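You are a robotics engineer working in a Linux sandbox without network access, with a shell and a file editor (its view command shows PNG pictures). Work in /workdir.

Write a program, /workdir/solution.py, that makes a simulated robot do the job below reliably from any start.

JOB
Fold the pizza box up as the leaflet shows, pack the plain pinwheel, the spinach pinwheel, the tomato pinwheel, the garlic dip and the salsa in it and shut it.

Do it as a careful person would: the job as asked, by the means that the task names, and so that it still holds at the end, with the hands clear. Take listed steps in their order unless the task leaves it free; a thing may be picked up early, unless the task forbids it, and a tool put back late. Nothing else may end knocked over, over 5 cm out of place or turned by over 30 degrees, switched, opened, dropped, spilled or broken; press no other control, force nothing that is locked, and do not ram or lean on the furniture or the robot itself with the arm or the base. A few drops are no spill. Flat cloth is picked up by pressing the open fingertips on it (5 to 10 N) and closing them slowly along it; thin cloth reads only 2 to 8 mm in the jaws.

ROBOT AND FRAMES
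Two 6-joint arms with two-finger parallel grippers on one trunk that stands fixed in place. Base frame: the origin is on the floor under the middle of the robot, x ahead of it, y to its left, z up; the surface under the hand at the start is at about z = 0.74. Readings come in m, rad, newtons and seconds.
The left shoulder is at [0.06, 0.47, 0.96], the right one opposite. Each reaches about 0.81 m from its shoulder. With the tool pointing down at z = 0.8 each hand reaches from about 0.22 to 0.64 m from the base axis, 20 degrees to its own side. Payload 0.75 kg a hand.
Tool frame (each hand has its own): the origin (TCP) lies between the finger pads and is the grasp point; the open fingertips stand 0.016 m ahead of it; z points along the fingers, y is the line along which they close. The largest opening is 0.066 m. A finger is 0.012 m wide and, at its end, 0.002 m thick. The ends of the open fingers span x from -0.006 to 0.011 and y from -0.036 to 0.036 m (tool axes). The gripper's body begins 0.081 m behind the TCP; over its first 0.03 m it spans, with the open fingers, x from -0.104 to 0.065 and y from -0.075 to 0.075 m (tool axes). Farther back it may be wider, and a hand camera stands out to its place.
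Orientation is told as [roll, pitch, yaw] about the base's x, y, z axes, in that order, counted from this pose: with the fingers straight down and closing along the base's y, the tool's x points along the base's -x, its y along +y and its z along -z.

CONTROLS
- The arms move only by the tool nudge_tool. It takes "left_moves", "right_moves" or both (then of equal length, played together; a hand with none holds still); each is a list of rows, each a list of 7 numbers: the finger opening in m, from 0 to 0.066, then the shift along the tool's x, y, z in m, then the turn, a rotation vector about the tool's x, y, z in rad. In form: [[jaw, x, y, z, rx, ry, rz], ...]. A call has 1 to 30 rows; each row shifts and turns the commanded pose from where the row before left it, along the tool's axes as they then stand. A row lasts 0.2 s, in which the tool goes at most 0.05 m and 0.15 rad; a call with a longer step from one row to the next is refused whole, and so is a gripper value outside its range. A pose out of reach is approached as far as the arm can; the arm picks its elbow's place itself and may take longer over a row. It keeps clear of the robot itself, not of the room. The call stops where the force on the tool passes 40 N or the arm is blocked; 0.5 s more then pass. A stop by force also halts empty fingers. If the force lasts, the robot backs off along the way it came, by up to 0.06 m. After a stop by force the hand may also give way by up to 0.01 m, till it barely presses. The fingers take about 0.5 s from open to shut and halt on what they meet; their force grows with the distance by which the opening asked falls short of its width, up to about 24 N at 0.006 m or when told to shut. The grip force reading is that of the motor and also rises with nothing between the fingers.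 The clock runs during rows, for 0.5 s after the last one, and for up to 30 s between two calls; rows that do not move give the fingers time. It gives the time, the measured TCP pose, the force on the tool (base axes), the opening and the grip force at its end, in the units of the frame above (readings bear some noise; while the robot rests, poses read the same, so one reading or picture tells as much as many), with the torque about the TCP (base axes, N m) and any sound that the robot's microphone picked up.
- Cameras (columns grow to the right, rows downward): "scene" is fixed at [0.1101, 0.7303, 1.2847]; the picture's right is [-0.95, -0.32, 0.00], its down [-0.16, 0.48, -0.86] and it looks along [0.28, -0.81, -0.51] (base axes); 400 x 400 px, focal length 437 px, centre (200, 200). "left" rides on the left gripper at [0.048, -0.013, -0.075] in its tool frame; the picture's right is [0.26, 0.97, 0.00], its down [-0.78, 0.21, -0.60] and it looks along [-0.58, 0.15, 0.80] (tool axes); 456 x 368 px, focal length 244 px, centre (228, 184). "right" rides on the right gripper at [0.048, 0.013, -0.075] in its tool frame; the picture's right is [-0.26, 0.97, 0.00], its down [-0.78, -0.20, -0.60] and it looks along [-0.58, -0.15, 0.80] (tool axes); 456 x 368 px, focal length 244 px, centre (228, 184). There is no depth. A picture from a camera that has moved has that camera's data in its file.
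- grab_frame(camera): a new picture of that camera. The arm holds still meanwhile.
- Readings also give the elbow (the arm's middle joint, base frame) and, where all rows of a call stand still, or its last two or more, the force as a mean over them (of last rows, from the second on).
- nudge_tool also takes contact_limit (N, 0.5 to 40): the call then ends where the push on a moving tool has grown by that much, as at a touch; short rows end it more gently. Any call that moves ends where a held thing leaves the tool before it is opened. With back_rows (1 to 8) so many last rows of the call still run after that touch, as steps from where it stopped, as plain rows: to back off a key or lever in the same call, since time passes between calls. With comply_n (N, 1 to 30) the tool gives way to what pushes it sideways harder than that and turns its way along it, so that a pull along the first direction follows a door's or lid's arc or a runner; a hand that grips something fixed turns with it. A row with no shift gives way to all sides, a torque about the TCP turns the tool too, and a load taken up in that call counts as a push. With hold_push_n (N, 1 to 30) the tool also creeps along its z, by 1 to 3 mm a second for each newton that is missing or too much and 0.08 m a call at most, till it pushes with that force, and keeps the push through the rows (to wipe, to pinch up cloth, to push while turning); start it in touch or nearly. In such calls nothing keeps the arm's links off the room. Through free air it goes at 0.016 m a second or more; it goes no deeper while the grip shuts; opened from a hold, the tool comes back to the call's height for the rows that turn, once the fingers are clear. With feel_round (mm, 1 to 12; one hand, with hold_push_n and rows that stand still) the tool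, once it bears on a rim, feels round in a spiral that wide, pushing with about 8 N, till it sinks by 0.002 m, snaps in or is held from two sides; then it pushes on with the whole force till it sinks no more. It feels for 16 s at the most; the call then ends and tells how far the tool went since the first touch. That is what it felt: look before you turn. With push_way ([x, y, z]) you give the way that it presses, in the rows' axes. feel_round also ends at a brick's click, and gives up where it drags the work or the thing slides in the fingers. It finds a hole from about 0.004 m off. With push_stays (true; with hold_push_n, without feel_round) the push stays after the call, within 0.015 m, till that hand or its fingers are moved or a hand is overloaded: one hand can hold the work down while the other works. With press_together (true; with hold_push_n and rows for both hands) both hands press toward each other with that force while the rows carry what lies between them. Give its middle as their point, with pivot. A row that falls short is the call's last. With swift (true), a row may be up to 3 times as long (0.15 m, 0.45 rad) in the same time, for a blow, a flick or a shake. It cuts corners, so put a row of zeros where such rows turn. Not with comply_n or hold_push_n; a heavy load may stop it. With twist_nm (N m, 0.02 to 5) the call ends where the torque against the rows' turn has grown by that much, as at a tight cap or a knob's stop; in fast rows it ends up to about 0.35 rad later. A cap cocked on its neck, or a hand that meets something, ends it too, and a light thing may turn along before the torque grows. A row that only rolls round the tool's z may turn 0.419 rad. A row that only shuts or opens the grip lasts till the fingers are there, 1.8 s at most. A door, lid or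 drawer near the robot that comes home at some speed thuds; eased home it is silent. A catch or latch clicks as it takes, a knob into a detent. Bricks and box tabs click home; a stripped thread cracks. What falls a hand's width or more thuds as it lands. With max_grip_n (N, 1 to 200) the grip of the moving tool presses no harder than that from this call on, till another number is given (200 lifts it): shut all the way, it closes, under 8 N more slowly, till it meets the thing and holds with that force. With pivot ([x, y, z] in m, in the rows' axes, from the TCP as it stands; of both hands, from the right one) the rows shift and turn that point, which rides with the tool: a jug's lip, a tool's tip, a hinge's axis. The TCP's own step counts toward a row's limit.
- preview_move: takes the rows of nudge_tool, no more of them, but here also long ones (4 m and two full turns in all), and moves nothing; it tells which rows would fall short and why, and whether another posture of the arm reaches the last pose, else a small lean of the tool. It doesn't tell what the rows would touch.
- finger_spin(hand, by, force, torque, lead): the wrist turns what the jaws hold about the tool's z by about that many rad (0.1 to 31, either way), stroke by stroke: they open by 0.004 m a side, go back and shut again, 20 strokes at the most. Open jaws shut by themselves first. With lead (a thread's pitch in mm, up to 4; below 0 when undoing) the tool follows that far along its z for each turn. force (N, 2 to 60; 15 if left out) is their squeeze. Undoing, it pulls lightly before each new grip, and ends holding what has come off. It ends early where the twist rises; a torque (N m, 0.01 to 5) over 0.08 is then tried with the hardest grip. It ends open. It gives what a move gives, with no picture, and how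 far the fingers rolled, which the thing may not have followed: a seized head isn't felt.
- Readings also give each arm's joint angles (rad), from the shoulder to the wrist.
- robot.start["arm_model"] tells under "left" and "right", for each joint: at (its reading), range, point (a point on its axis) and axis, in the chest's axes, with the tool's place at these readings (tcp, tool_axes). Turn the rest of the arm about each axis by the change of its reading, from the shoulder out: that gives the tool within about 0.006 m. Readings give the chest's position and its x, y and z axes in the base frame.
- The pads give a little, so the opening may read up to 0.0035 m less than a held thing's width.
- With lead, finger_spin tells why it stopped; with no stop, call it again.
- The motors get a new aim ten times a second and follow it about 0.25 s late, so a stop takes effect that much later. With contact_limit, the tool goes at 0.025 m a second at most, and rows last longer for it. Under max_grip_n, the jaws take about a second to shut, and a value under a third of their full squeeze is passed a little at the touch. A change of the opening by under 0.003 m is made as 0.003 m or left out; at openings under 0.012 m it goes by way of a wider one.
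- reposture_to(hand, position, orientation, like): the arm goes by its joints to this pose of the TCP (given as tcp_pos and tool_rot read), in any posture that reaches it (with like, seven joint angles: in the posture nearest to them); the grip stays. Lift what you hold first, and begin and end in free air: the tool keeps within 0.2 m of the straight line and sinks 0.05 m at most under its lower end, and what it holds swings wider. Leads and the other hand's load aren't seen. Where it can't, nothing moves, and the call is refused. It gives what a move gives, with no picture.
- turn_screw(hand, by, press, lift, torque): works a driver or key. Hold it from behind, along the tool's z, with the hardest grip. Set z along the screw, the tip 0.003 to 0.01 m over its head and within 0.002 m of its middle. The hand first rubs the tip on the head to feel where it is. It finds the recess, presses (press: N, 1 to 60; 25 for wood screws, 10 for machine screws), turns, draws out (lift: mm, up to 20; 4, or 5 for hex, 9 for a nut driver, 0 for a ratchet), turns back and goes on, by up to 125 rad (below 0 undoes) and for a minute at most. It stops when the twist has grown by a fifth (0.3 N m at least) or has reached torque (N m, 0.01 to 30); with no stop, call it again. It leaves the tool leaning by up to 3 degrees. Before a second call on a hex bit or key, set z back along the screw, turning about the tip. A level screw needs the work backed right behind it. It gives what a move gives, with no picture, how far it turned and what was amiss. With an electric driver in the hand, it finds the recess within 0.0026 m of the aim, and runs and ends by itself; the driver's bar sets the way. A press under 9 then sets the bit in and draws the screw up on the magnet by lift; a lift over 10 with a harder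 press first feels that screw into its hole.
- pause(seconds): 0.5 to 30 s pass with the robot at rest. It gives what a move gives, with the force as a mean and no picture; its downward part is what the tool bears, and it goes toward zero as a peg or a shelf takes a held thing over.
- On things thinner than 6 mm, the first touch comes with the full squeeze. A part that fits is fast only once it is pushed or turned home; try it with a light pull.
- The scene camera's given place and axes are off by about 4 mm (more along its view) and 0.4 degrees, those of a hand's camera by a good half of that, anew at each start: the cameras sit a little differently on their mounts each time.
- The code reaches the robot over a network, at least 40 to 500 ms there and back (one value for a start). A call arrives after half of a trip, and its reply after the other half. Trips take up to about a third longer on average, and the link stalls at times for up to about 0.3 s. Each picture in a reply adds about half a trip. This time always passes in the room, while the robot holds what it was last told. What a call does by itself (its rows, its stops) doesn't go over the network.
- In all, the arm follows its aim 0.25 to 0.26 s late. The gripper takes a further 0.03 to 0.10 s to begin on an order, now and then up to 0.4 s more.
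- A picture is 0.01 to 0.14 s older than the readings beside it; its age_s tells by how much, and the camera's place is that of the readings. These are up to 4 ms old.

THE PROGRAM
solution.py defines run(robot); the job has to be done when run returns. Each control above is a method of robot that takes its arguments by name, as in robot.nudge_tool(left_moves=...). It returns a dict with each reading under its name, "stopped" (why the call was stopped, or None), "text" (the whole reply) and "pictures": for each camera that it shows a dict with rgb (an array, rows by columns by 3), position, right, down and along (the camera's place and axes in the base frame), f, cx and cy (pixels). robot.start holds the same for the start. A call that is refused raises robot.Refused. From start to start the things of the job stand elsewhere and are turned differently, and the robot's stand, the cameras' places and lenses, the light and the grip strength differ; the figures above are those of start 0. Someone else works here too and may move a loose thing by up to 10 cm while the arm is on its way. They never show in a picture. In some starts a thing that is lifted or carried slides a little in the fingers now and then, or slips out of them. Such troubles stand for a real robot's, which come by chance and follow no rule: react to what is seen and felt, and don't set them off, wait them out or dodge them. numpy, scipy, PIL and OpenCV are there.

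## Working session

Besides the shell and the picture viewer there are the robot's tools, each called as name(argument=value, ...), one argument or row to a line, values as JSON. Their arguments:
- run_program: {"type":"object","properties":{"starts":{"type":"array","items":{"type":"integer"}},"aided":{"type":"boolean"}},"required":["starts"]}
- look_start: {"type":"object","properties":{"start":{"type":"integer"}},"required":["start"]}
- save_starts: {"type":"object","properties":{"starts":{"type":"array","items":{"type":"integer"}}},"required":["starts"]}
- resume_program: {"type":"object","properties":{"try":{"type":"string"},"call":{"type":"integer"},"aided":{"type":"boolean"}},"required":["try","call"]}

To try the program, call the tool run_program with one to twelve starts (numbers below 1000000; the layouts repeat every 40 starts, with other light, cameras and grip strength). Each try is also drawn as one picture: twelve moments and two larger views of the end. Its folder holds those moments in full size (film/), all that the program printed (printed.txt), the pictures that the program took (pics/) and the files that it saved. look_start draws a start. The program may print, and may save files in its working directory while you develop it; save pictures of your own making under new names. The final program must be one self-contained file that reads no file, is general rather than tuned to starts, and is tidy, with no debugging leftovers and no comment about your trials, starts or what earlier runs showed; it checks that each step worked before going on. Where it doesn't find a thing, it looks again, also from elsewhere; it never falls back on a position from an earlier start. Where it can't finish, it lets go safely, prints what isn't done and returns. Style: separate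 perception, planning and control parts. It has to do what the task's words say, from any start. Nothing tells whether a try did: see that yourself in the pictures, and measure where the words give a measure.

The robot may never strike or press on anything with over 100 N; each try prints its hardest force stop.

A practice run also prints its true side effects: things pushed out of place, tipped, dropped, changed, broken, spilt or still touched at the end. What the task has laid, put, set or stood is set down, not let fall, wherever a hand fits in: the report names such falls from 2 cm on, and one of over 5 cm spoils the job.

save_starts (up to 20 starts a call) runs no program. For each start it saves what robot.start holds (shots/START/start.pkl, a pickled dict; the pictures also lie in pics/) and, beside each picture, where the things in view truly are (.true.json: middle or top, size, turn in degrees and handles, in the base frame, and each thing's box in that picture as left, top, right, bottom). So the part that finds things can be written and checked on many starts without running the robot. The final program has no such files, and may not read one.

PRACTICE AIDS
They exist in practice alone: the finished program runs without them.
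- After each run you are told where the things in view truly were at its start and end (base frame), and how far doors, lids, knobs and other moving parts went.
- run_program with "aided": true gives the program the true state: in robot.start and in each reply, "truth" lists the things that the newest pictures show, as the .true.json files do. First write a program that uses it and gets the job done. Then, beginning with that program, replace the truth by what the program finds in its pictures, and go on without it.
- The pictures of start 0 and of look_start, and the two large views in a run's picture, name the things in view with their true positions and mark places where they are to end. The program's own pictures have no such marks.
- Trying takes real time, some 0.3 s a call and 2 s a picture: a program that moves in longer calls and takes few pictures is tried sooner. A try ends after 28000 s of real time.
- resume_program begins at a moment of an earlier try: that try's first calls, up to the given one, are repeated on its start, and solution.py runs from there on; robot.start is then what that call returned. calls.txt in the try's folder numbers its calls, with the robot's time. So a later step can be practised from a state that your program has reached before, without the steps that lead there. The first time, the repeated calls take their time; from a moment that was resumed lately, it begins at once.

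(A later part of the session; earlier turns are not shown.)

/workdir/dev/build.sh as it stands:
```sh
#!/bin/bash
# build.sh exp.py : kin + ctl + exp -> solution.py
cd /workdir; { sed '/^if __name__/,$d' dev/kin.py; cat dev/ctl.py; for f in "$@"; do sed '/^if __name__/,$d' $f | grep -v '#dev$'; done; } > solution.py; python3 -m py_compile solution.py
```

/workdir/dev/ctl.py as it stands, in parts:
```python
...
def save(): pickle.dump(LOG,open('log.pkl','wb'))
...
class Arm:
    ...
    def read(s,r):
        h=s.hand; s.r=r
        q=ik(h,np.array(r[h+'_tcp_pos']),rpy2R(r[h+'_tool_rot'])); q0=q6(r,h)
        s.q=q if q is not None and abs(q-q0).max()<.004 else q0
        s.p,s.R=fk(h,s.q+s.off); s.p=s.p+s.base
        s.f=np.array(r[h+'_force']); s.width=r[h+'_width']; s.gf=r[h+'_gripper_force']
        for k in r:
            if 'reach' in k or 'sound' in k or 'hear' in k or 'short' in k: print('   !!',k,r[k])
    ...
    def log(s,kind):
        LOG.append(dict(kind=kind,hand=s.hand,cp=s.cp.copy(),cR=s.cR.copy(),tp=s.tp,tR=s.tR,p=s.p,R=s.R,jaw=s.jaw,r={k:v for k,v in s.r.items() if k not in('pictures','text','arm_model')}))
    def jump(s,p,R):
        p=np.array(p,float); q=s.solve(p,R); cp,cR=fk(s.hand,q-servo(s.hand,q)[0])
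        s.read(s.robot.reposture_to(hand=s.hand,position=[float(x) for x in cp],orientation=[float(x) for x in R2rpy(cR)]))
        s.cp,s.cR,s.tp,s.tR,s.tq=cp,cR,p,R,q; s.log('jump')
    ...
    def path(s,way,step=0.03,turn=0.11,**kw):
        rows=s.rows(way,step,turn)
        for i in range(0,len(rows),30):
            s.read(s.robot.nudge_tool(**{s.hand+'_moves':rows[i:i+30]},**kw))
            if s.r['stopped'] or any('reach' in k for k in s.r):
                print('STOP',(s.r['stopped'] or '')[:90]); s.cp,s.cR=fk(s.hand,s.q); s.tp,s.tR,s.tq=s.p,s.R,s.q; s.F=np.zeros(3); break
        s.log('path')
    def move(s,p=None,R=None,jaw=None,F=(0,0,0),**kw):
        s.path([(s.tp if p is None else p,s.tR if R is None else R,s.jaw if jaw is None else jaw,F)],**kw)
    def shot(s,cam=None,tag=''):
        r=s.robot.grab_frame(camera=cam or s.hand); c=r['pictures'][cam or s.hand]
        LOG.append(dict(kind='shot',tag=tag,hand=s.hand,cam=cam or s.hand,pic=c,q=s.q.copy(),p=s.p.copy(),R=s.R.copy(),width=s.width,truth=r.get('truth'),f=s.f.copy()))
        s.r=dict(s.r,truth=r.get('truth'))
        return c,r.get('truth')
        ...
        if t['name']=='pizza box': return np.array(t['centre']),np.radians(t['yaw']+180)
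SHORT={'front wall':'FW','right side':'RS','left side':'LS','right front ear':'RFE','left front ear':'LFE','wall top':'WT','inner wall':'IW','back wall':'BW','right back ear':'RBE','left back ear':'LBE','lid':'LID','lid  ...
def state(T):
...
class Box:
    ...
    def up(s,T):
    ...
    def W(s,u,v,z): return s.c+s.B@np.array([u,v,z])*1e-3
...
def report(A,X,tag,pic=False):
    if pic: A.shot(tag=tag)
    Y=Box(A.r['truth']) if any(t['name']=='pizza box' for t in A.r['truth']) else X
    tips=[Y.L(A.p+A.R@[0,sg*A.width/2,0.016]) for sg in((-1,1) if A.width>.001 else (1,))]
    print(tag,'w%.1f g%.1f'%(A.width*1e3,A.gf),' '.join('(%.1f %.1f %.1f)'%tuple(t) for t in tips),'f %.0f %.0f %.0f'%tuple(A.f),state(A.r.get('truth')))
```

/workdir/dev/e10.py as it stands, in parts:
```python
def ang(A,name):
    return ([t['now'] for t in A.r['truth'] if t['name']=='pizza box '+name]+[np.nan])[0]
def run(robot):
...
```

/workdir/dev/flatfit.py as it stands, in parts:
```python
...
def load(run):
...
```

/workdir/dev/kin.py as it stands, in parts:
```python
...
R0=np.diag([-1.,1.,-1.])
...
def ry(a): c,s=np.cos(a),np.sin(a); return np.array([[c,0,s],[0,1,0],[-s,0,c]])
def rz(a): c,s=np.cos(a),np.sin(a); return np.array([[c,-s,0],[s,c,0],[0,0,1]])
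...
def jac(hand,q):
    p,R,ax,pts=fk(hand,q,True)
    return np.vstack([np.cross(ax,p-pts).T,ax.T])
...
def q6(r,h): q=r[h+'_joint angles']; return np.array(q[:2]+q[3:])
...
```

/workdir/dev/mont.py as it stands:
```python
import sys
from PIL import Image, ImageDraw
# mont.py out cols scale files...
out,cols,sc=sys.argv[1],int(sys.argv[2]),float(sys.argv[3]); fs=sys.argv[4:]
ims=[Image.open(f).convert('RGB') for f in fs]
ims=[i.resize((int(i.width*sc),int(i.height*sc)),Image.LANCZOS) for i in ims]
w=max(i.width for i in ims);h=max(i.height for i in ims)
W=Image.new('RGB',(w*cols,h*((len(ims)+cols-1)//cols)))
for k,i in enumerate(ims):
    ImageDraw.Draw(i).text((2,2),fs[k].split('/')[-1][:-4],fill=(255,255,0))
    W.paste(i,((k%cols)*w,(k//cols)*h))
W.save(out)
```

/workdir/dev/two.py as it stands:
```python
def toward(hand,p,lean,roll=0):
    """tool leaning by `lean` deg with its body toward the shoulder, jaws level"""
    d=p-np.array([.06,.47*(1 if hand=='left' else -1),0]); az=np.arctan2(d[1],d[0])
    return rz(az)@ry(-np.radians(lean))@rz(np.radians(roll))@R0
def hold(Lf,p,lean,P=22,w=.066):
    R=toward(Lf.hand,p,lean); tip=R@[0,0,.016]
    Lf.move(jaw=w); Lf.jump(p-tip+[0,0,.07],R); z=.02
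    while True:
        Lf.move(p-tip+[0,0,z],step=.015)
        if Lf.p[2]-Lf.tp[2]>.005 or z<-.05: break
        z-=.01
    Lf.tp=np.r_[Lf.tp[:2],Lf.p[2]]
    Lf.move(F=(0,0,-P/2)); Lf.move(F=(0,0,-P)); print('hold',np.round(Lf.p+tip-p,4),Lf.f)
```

View /workdir/tmp/m.png

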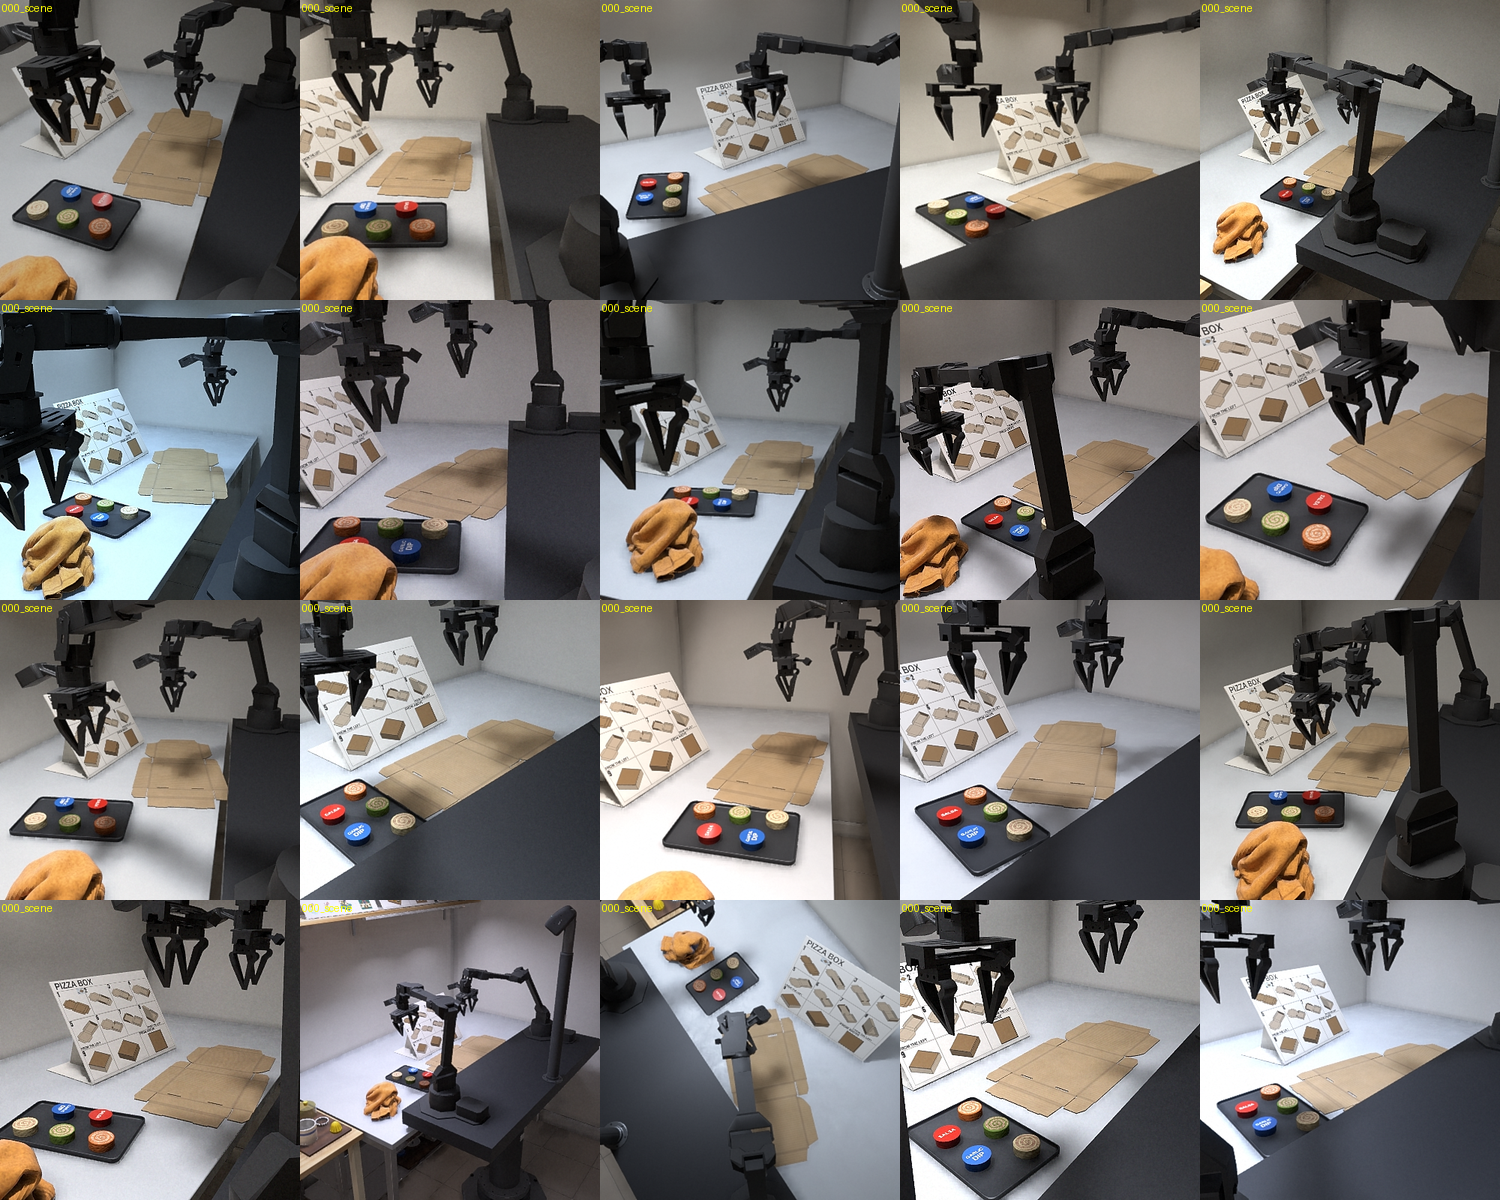

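View /workdir/tmp/m2.png

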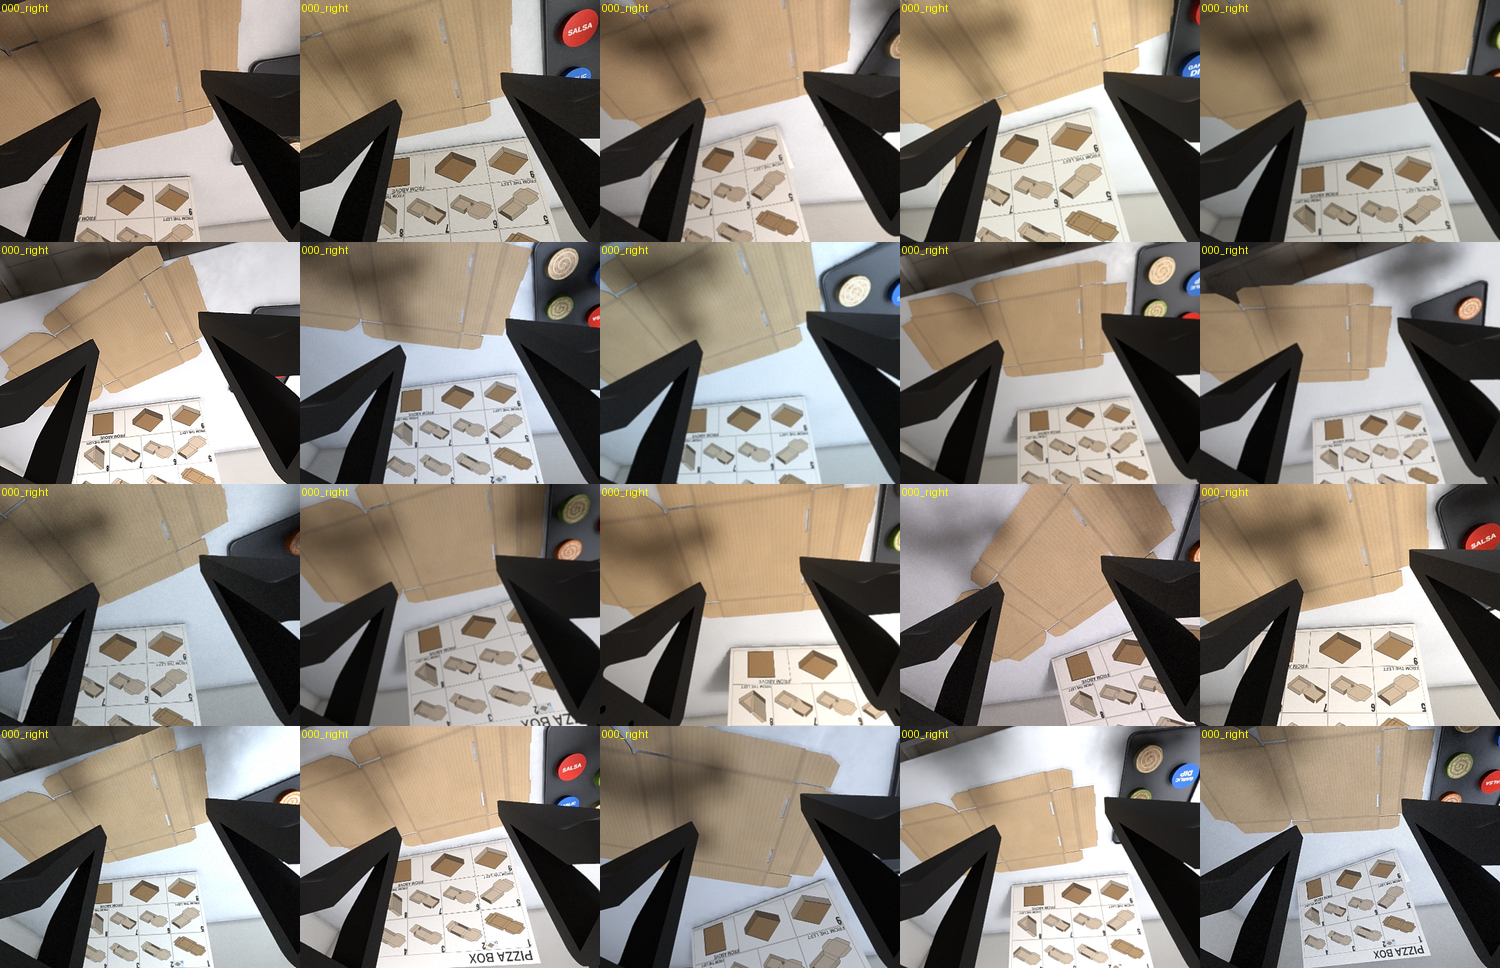

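```bash
cd /workdir && cat > tmp/c.py <<'EOF'
import sys,pickle; sys.path.insert(0,'dev')
from kin import *
np.set_printoptions(precision=2,suppress=True,linewidth=170)
L=pickle.load(open(f'runs/{sys.argv[1]}/log.pkl','rb'))
B=rz(np.radians(-15))
for l in L:
    if l['kind']!='path' or l['hand']!='right': continue
    r=l['r']; q=q6(r,'right'); J=jac('right',q); tau=J.T@np.r_[r['right_force'],r['right_moment']]
    a={t['name'][10:]:t['now'] for t in r['truth'] if 'now' in t and abs(t['now'])>.5}
    print(B.T@r['right_force'],B.T@r['right_moment'],tau[3:],r['right_gripper_force'],a)
EOF
python3 tmp/c.py 023_start9 | head -16; python3 - <<'EOF'
import pickle
s=pickle.load(open('/workdir/shots/9/start.pkl','rb')); print(s.keys()); print(s['arm_model']['right'].keys())
EOF
```

```text
[-1.68  0.48 -5.  ] [-0.   -0.14  0.  ] [-0.48  0.02 -0.08] 10.0 {'left back ear': 72.7}
[-1.09 -0.19 -5.  ] [ 0.07 -0.12  0.  ] [-0.47 -0.08 -0.07] 0.1 {'left back ear': 72.7}
[2.4  0.33 2.5 ] [-0.13  0.01 -0.07] [-0.13 -0.26  0.1 ] 0.0 {'left back ear': 72.7}
[-1.29 -0.97  4.1 ] [ 0.04  0.01 -0.09] [0.09 0.51 0.07] 33.1 {'left back ear': 89.8}
[ 9.74  4.99 -4.5 ] [0.06 0.19 0.04] [ 0.08 -2.17 -0.06] 33.4 {'left back ear': 90.1, 'left side': 4.6}
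[11.3   5.72 -6.2 ] [0.06 0.18 0.07] [-0.01 -2.53 -0.08] 33.0 {'left back ear': 89.9, 'left side': 9.0}
[ 9.92  4.31 -5.2 ] [0.04 0.27 0.1 ] [-0.15 -1.99 -0.11] 33.1 {'left back ear': 90.0, 'left side': 13.4}
[ 9.39  5.52 -5.5 ] [-0.05  0.32 -0.01] [ 0.03 -1.87 -0.  ] 32.7 {'left back ear': 90.2, 'left side': 17.9}
[ 8.39  4.63 -5.9 ] [-0.    0.31 -0.03] [-0.04 -1.47  0.02] 32.9 {'left back ear': 89.8, 'left side': 26.7}
[ 7.58  5.34 -6.1 ] [-0.01  0.32 -0.06] [-0.03 -1.27  0.04] 32.8 {'left back ear': 90.2, 'left side': 35.5}
[ 8.38  5.04 -6.  ] [ 0.02  0.2  -0.05] [-0.27 -0.94  0.05] 33.1 {'left back ear': 90.1, 'left side': 44.5}
[ 1.91 -0.94  4.4 ] [ 0.05  0.38 -0.02] [-0.07  0.45  0.04] 33.4 {'left back ear': 90.0, 'left side': 53.5}
[-0.92 -2.73  2.3 ] [0.14 0.05 0.03] [0.16 0.38 0.07] 0.0 {'left back ear': 80.2, 'left side': 22.6}
[-0.27 -1.31 -5.5 ] [0.09 0.   0.02] [ 0.42 -0.05  0.04] 0.0 {'left back ear': 72.8, 'left side': 22.6}
[-7.23 -5.46  0.3 ] [ 0.09 -0.02 -0.13] [0.06 1.75 0.13] 0.0 {'left back ear': 72.7, 'left side': 22.6}
[12.17  5.95 -6.6 ] [-0.03  0.12  0.07] [-0.57 -2.59 -0.07] 0.7 {'left side': 67.0, 'left back ear': 72.7}
dict_keys(['stopped', 'text', 't', 'left_tcp_pos', 'left_tool_rot', 'left_force', 'left_moment', 'left_width', 'left_gripper_force', 'left_joint angles', 'left_elbow', 'right_tcp_pos', 'right_tool_rot', 'right_force', 'right_moment', 'right_width', 'right_gripper_force', 'right_joint angles', 'right_elbow', 'chest position', 'chest axes', 'pictures', 'arm_model'])
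dict_keys(['at', 'range', 'point', 'axis', 'slides', 'tcp', 'tool_axes'])
```

```bash
cd /workdir && cat > dev/e11.py <<'EOF'
def ang(A,name):
    return ([t['now'] for t in A.r['truth'] if t['name']=='pizza box '+name]+[np.nan])[0]
def run(robot):
    A=Arm(robot,'right',9); Lf=Arm(robot,'left'); X=Box(robot.start['truth'])
    Lf.jump([0.25,0.7,1.05],R0)
    rep=lambda t,p=False: report(A,X,t,p)
    def lift(name,pt,out,P,g,tops,flip=1,l0=-2.6):
        print('trial',P,g,l0); F=np.array([0,0,-P]); w0=.066
        def pose(z,lean,w):
            R=X.B@rz(np.radians(out))@ry(-np.radians(lean))@rz(flip*np.pi/2)@R0
            return X.W(pt[0],pt[1],z)-R@[0,flip*w/2,0.016],R
        A.move(jaw=w0); A.jump(*pose(60,l0,w0)); A.shot(); X.up(A.r['truth'])
        A.path([(*pose(15,l0,w0),w0),(*pose(8,l0,w0),w0),(*pose(2.7,l0,w0),w0),(*pose(2.7,l0,w0),w0,F/2),(*pose(2.7,l0,w0),w0,F)],step=.02)
        for top in tops:
            A.move(*pose(2.7,l0,w0-.004),jaw=0,F=F,max_grip_n=g)
            w=A.width; o='%.1f:'%ang(A,name); a=1
            while ang(A,name)<top:
                A.move(*pose(2.7,a,w),F=F*(1-a/90)); o+=' %.1f/%.0f/%.0f'%(ang(A,name),A.gf,A.width*1e3)
                if A.width<w-.01: break
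                a+=max(.7,min(4,(top-ang(A,name))/1.6))
            print(o)
            if A.width<w-.01: break
            A.move(*pose(2.7,0,w),F=F); A.move(*pose(2.7,0,w0),jaw=w0,F=F); A.move(*pose(2.7,l0,w0),F=F)
        A.move(*pose(2.7,0,A.width),jaw=A.width+.003)
        A.move(*pose(70,0,.066),jaw=.066); rep('end')
        return ang(A,name)
    try:
        A.jump(X.W(0,-100,200),R0); A.shot()
        lift('left side',(85,-20),0,26,9,(7,11,13,16,25))
        lift('left side',(85,-20),0,26,6,(7,11,13,16,25))
        lift('left lid wing',(72,-260),0,26,9,(7,11,13,16,25))
    finally: save()
EOF
dev/build.sh dev/two.py dev/e11.py
```

```text
(no output)
```

run_program(
  starts=[9],
  aided=true,
)

```text
start 9: the program ran to its end; ended at 76 s after 75 calls; force stops 0; side effects: none; picture: runs/027_start9/film.png
truly, at the start (base frame, m): pizza box middle [0.393, -0.234, 0.741], turned 164.0 degrees; plain pinwheel middle [0.582, 0.172, 0.754], turned -85.0 degrees; pizza box inside top [0.393, -0.235, 0.743], turned 164.0 degrees; spinach pinwheel middle [0.497, 0.165, 0.754], turned -15.0 degrees; tomato pinwheel middle [0.413, 0.157, 0.754], turned 55.0 degrees; garlic dip middle [0.549, 0.087, 0.754], turned 95.0 degrees; salsa middle [0.46, 0.079, 0.754], turned 95.0 degrees; black serving tray middle [0.501, 0.124, 0.746], turned 95.0 degrees; pizza box right front ear middle [0.311, -0.079, 0.741], turned to -0.0 degrees (shut 90.0, open 0.0); pizza box inner wall middle [0.442, -0.059, 0.741], turned to 0.0 degrees (shut 90.0, open 0.0); pizza box right side middle [0.277, -0.201, 0.741], turned to 0.0 degrees (shut 90.0, open 0.0); pizza box wall top middle [0.435, -0.085, 0.741], turned to -0.0 degrees (shut 90.0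, open 0.0); pizza box front wall middle [0.427, -0.112, 0.741], turned to -0.0 degrees (shut 90.0, open 0.0); small orange t-shirt middle [0.472, 0.368, 0.772], its own corners (two of the hem, then the upper outer ends) [[0.551, 0.373, 0.741], [0.479, 0.365, 0.741], [0.423, 0.467, 0.741], [0.527, 0.291, 0.741]], the middle of its top edge [0.388, 0.391, 0.745], 20% lying open; pizza box right back ear middle [0.243, -0.323, 0.741], turned to 0.0 degrees (shut 90.0, open 0.0); pizza box back wall middle [0.36, -0.355, 0.741], turned to -0.0 degrees (shut 90.0, open 0.0)
truly, at the end (base frame, m): pizza box middle [0.369, -0.223, 0.742], turned 159.0 degrees; plain pinwheel middle [0.582, 0.172, 0.754], turned -85.0 degrees; pizza box inside top [0.369, -0.225, 0.743], turned 159.0 degrees; spinach pinwheel middle [0.497, 0.165, 0.754], turned -15.0 degrees; tomato pinwheel middle [0.413, 0.157, 0.754], turned 55.0 degrees; garlic dip middle [0.549, 0.087, 0.754], turned 95.0 degrees; salsa middle [0.46, 0.079, 0.754], turned 95.0 degrees; pizza box left lid wing middle [0.383, -0.497, 0.742], turned to 0.0 degrees (shut 90.0, open 0.0); pizza box left back ear middle [0.437, -0.384, 0.742], turned to 0.4 degrees (shut 90.0, open 0.0); pizza box lid middle [0.28, -0.454, 0.741], turned to 0.0 degrees (shut 90.0, open 0.0); pizza box lid flap middle [0.238, -0.563, 0.742], turned to 0.1 degrees (shut 90.0, open 0.0); pizza box back wall middle [0.324, -0.341, 0.741], turned to -0.0 degrees (shut 90.0, open 0.0); pizza box right lid wing middle [0.175, -0.417, 0.741], turned to -0.0 degrees (shut 90.0, open 0.0); pizza box left side middle [0.482, -0.267, 0.742], turned to 0.0 degrees (shut 90.0, open 0.0); pizza box right back ear middle [0.211, -0.297, 0.742], turned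 to 0.0 degrees (shut 90.0, open 0.0); pizza box right side middle [0.256, -0.18, 0.742], turned to 0.0 degrees (shut 90.0, open 0.0)
truly, parts that move: pizza box right front ear turns from 90 (shut) to 0 (open) degrees: -0 at the start, -0 to -0 on the way, -0 at the end; pizza box inner wall turns from 90 (shut) to 0 (open) degrees: 0 at the start, 0 to 0 on the way, 0 at the end; pizza box right side turns from 90 (shut) to 0 (open) degrees: 0 at the start, 0 to 0 on the way, 0 at the end; pizza box wall top turns from 90 (shut) to 0 (open) degrees: -0 at the start, -0 to -0 on the way, -0 at the end; pizza box front wall turns from 90 (shut) to 0 (open) degrees: -0 at the start, -0 to 0.2 on the way, 0.1 at the end; pizza box right back ear turns from 90 (shut) to 0 (open) degrees: 0 at the start, 0 to 0 on the way, 0 at the end; pizza box back wall turns from 90 (shut) to 0 (open) degrees: -0 at the start, -0 to 0.1 on the way, -0 at the end; pizza box left front ear turns from 90 (shut) to 0 (open) degrees: -0 at the start, -0 to 0.1 on the way, 0.1 at the end
trial 26 9 -2.6
0.1: 3.4/6/56 5.7/6/56 6.8/5/55 7.1/5/55
1.4: 5.0/7/50 7.6/10/49 9.5/10/49 9.8/7/48 10.5/7/48 11.0/6/48
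-0.0: -0.0/5/41 -0.0/1/27
end w65.5 g0.1 (164.7 -14.0 71.2) (99.3 -16.1 71.2) f -1 1 -4 box 382 -230 742 -18d 
trial 26 6 -2.6
0.0: 0.0/5/57 4.2/5/57 6.5/5/57 7.0/4/57
0.3: 3.8/5/58 7.5/5/58 9.3/4/57 10.3/4/57 10.6/4/57 0.0/0/39
end w65.5 g0.0 (150.4 -18.4 69.7) (84.9 -19.9 69.8) f -1 1 -5 box 384 -228 742 -19d 
trial 26 9 -2.6
0.0: 4.0/7/55 6.1/5/55 7.0/6/55
1.4: 4.2/5/48 8.5/8/47 9.8/7/47 10.7/6/47 11.6/7/47
0.4: 0.0/0/38
end w66.0 g0.0 (160.8 -255.5 70.1) (94.8 -257.7 70.2) f -1 1 -5 box 369 -223 742 -21d
```

```bash
cd /workdir && python3 dev/mont.py tmp/m.png 2 2 shots/15/pics/000_scene.png shots/13/pics/000_scene.png; cat tmp/lay.py | head -30
```

```text
import json,pickle,sys
for i in range(20):
    T={}
    for c in ['scene','right','left']:
        d=json.load(open(f'shots/{i}/pics/000_{c}.true.json'))
        for t in d['things']: T[t['name']]=t
    s=pickle.load(open(f'shots/{i}/start.pkl','rb'))
    b=T['pizza box']
    print(i,b['centre'],b['size'],b['yaw'],[ (n[:3],T[n]['centre'][:2],T[n]['size'][0]) for n in ['plain pinwheel','spinach pinwheel','tomato pinwheel','garlic dip','salsa'] if n in T])
    print('   ',s['left_tcp_pos'],s['right_tcp_pos'],s['chest position'],s['arm_model']['left']['point'][1],s['pictures']['scene']['position'],s['pictures']['left']['f'],s['pictures']['right']['f'])
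    if i in(0,1,18):
        for n,t in T.items(): print('      ',{k:v for k,v in t.items() if k!='box'})
```

View /workdir/tmp/m.png

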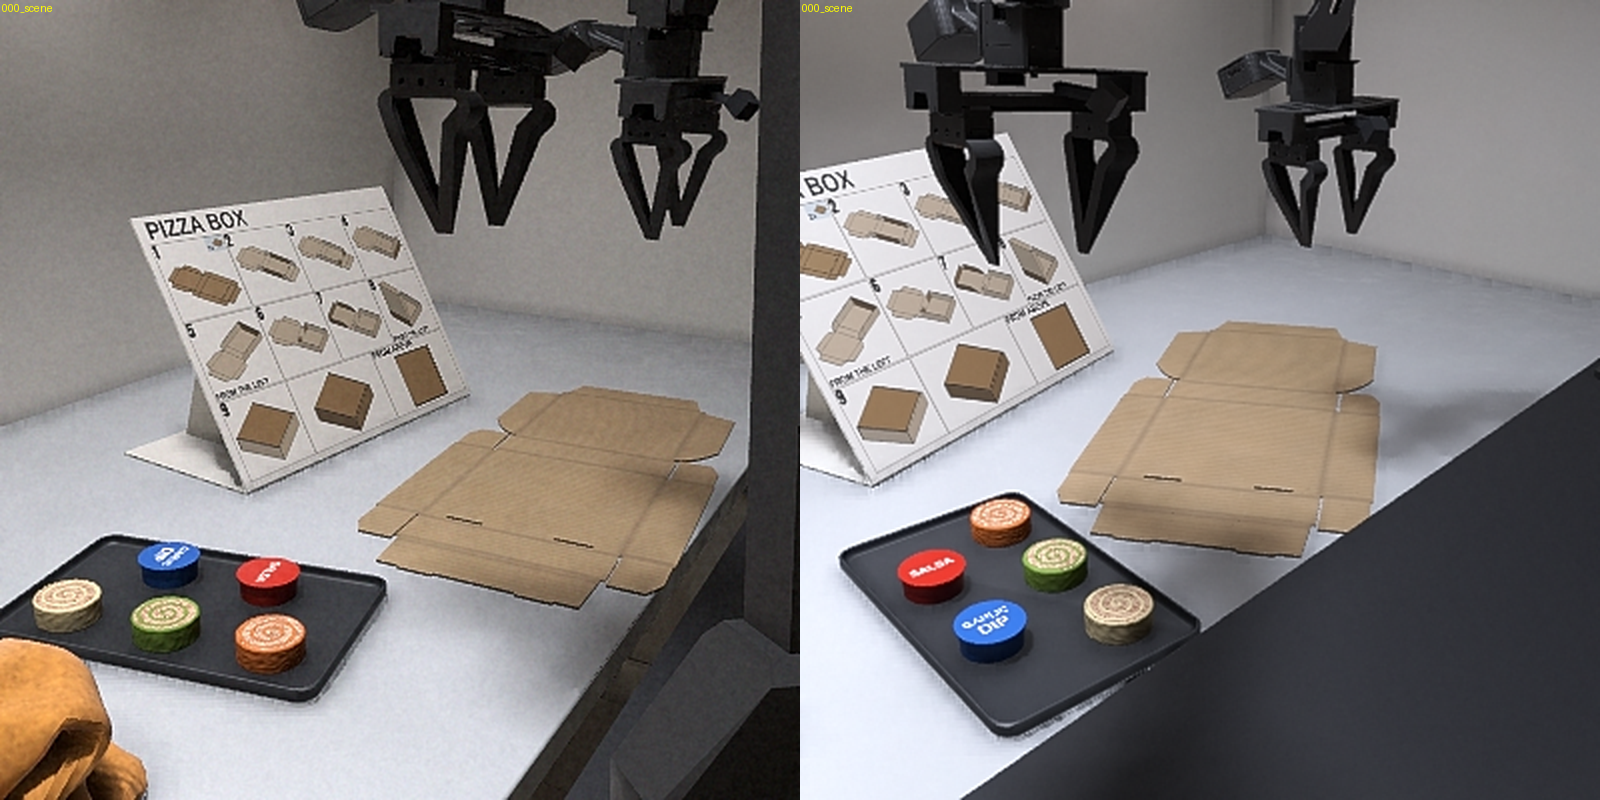

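```bash
cd /workdir && cat > tmp/leaf.py <<'EOF'
import sys,pickle,json,cv2; sys.path.insert(0,'dev')
from kin import *
from scipy.optimize import least_squares,minimize
from scipy.ndimage import gaussian_filter
from PIL import Image
def cam(c): return np.array(c['position']),np.array([c['right'],c['down'],c['along']]).T
def proj(P,c):
    o,R=cam(c);D=(P-o)@R; return D[...,:2]/D[...,2:]*c['f']+[c['cx']-.5,c['cy']-.5]
def board(x,a,b,W,H,t):
    return np.array([x[0],x[1],.742])+np.stack([b*H*np.sin(t),a*W,b*H*np.cos(t)],-1)@rz(x[2]).T
S=[pickle.load(open(f'shots/{i}/start.pkl','rb')) for i in range(20)]
c=S[15]['pictures']['scene']
px=np.array([(131,218),(384,186),(468,394),(247,492)])/2-.5
a=np.array([.5,-.5,-.5,.5]);b=np.array([1,1,0,0])
r=least_squares(lambda x:(proj(board(x,a,b,*x[3:]),c)-px).ravel(),[.6,-.2,0,.4,.3,.5]); print(r.x,np.degrees(r.x[5]),r.fun)
W,H,t=r.x[3:]
b,a=np.meshgrid(np.linspace(1,0,100),np.linspace(.5,-.5,136),indexing='ij')
def rect(x,c,im,s=1): return cv2.remap(im,proj(board(x,a[::s,::s],b[::s,::s],W,H,t),c).astype('f4'),None,cv2.INTER_LINEAR)
T=rect(r.x,c,c['rgb']); Image.fromarray(T).resize((816,600),Image.LANCZOS).save('tmp/m2.png')
def ch(rgb,s): rgb=gaussian_filter(rgb.astype('f4'),(s,s,0)); return (rgb[...,0]-rgb[...,2])/(rgb.sum(2)+30)
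out=[];im=np.full((1500,2000,3),255,'u1')
for i,s in enumerate(S):
    c2=s['pictures']['scene']; val=(c2['rgb'].max(2)>60).astype('f4')
    def f(x,C,Tc):
        A=rect(x,c2,C,2);w=rect(x,c2,val,2)>.99
        if w.mean()<.25: return 0
        return -np.corrcoef(A[w],Tc[w])[0,1]*w.mean()**.3
    C=ch(c2['rgb'],2);Tc=rect(r.x,c,ch(c['rgb'],2),2)
    G=[(x,y,z) for x in np.arange(.5,.9,.02) for y in np.arange(-.5,.1,.02) for z in np.radians(range(-30,31,10))]
    sc=[f(g,C,Tc) for g in G]
    best=min((minimize(f,G[k],args=(C,Tc),method='Nelder-Mead',options=dict(initial_simplex=G[k]+np.r_[np.zeros((1,3)),np.diag([.01,.01,.1])])) for k in np.argsort(sc)[:6]),key=lambda r:r.fun)
    TT={}
    for cc in ['scene','right','left']:
        for th in json.load(open(f'shots/{i}/pics/000_{cc}.true.json'))['things']: TT[th['name']]=th
    bx=TT['pizza box'];x=best.x; out.append((x,TT))
    print(i,'%.2f'%best.fun,np.round(x[:2],3),round(np.degrees(x[2])),'box',bx['centre'][:2],bx['yaw']%360-180,'tray',TT['black serving tray']['centre'][:2],TT['black serving tray']['yaw'])
    o=np.array([i%5*400,i//5*375]); M=lambda P:(o+np.c_[(.45-P[:,1])*320,(1.0-P[:,0])*375]).astype('i4')
    HALF=np.array([(92,206),(95,156),(143,156),(143,-154),(93,-155),(130,-201),(130,-322),(92,-337),(75,-383)])/1e3
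    P=np.r_[HALF,HALF[::-1]*[-1,1]]@rz(np.radians(bx['yaw']+180))[:2,:2].T+bx['centre'][:2]
    cv2.fillPoly(im,[M(P)],(200,160,110))
    tr=TT['black serving tray'];P=np.array([(1,1),(1,-1),(-1,-1),(-1,1)])*tr['size'][:2]/2@rz(np.radians(tr['yaw']))[:2,:2].T+tr['centre'][:2]
    cv2.fillPoly(im,[M(P)],(30,30,30)); cv2.fillPoly(im,[M(board(x,np.array([.5,-.5,-.5,.5]),np.array([1,1,0,0]),W,H,t))],(150,150,255))
    cv2.polylines(im,[M(np.array([(.16,.45),(.16,-.78)]))],0,(0,0,0)); cv2.circle(im,tuple(int(v) for v in M(np.array([(.06,-.47)]))[0]),5,(255,0,0),-1)
    for n in ['plain pinwheel','spinach pinwheel','tomato pinwheel','garlic dip','salsa']:
        if n in TT: cv2.circle(im,tuple(int(v) for v in M(np.array([TT[n]['centre']]))[0]),8,(255,200,0),-1)
    cv2.putText(im,str(i),tuple(int(v) for v in o+[5,25]),0,.8,(0,0,255),2)
pickle.dump(out,open('tmp/leaf.pkl','wb')); Image.fromarray(im).save('tmp/m.png')
EOF
python3 tmp/leaf.py 2>&1 | grep -v -i warn
```

```text
[ 0.65397952 -0.22586132 -0.09101135  0.41535371  0.30089899  0.49908777] 28.595622808184004 [ 0.60707605  0.18223818 -0.65452016 -0.29946934  0.58695349 -0.2329599
 -0.55557931  0.22212856]
Traceback (most recent call last):
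  File "/workdir/tmp/leaf.py", line 36, in <module>
    print(i,'%.2f'%best.fun,np.round(x[:2],3),round(np.degrees(x[2])),'box',bx['centre'][:2],bx['yaw']%360-180,'tray',TT['black serving tray']['centre'][:2],TT['black serving tray']['yaw'])
                                                                                                                      ~~^^^^^^^^^^^^^^^^^^^^^^
KeyError: 'black serving tray'
```

View /workdir/tmp/m.png

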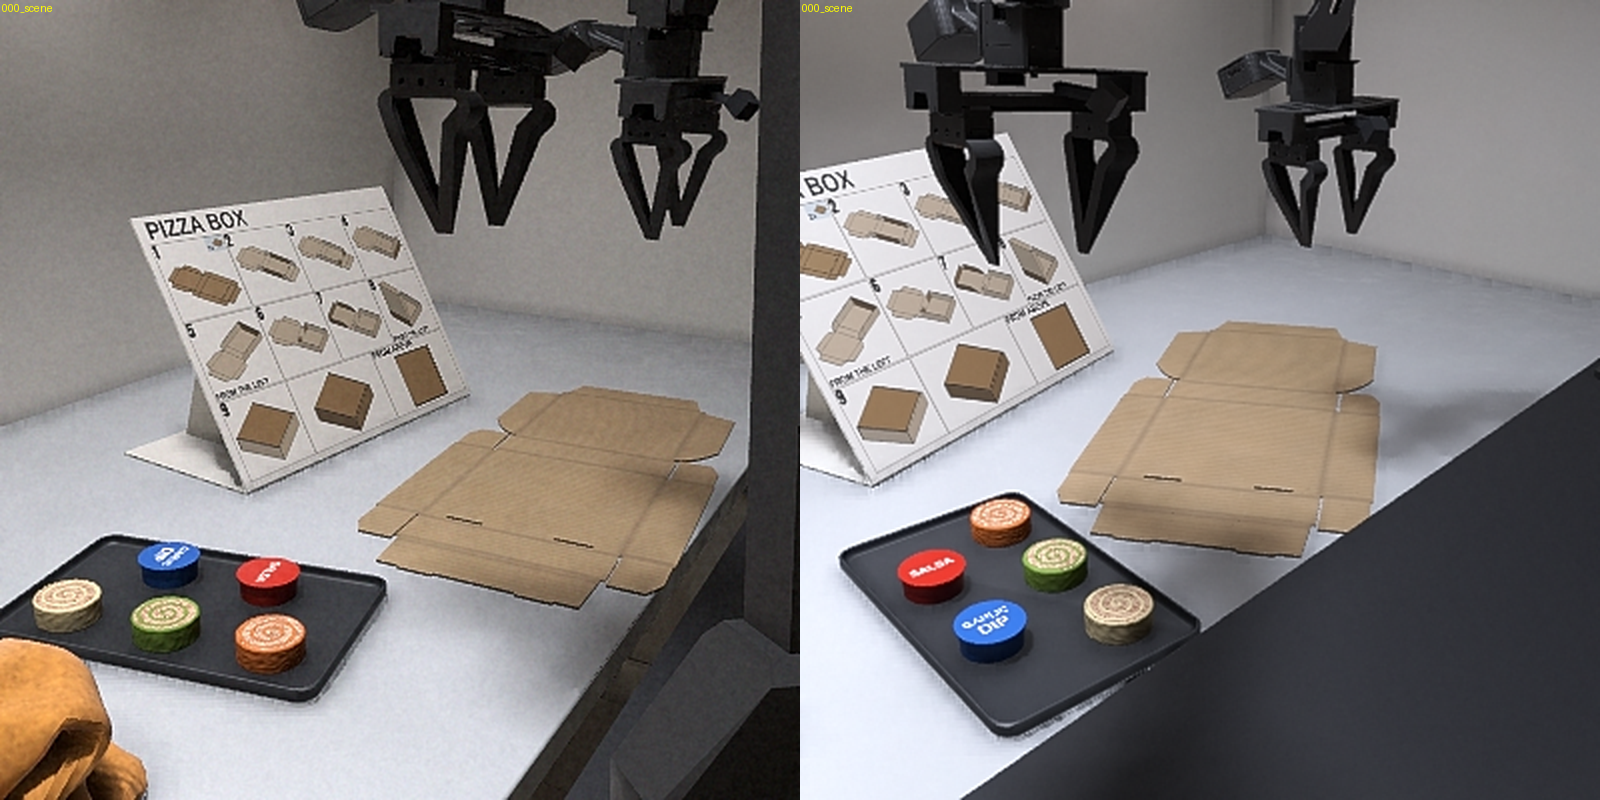

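```bash
cd /workdir && python3 - <<'EOF'
s=open('tmp/leaf.py').read()
s=s.replace("    bx=TT['pizza box']","    TT.setdefault('black serving tray',dict(centre=[.9,.3,0],yaw=0,size=[.01,.01]))\n    bx=TT['pizza box']")
open('tmp/leaf.py','w').write(s)
EOF
python3 tmp/leaf.py 2>&1 | grep -v -i warn
```

```text
[ 0.65397952 -0.22586132 -0.09101135  0.41535371  0.30089899  0.49908777] 28.595622808184004 [ 0.60707605  0.18223818 -0.65452016 -0.29946934  0.58695349 -0.2329599
 -0.55557931  0.22212856]
0 -0.78 [ 0.603 -0.205] -10 box [0.331, -0.102] 5.0 tray [0.9, 0.3] 0
1 -0.92 [ 0.588 -0.105] -5 box [0.378, -0.132] -1.0 tray [0.417, 0.216] 96.0
2 -0.93 [ 0.621 -0.225] 12 box [0.357, -0.082] 7.0 tray [0.496, 0.225] -113.0
3 -0.95 [ 0.568 -0.255] 11 box [0.381, -0.163] 11.0 tray [0.445, 0.144] 96.0
4 -0.89 [ 0.68  -0.069] 2 box [0.362, -0.012] 1.0 tray [0.9, 0.3] 0
5 -0.92 [ 0.693 -0.245] -4 box [0.441, -0.214] 17.0 tray [0.9, 0.3] 0
6 -0.93 [ 0.58  -0.173] -1 box [0.291, -0.165] -20.0 tray [0.39, 0.156] -84.0
7 -0.83 [ 0.697 -0.239] -6 box [0.391, -0.166] 9.0 tray [0.9, 0.3] 0
8 -0.89 [ 0.705 -0.085] 0 box [0.406, -0.125] -3.0 tray [0.402, 0.186] -91.0
9 -0.96 [ 0.731 -0.169] -5 box [0.393, -0.234] -16.0 tray [0.501, 0.124] 95.0
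10 -0.85 [ 0.575 -0.222] -10 box [0.335, -0.123] 11.0 tray [0.54, 0.2] 100.0
11 -0.95 [ 0.591 -0.116] 8 box [0.368, -0.121] 1.0 tray [0.362, 0.176] -88.0
12 -0.96 [ 0.71  -0.112] -12 box [0.426, -0.175] -7.0 tray [0.9, 0.3] 0
13 -0.95 [ 0.684 -0.139] 13 box [0.446, -0.238] 30.0 tray [0.398, 0.09] -98.0
14 -0.87 [ 0.575 -0.183] -7 box [0.361, -0.16] 2.0 tray [0.449, 0.179] 110.0
15 -0.99 [ 0.654 -0.226] -5 box [0.397, -0.186] 5.0 tray [0.543, 0.175] 103.0
16 -0.79 [ 0.558 -0.175] -2 box [0.352, -0.083] 1.0 tray [0.414, 0.24] 94.0
17 -0.98 [ 0.614 -0.074] 19 box [0.364, -0.06] -23.0 tray [0.9, 0.3] 0
18 -0.84 [ 0.653 -0.174] -3 box [0.433, -0.258] -1.0 tray [0.404, 0.089] -98.0
19 -0.95 [ 0.655 -0.25 ] 12 box [0.352, -0.148] -11.0 tray [0.388, 0.157] -97.0
```

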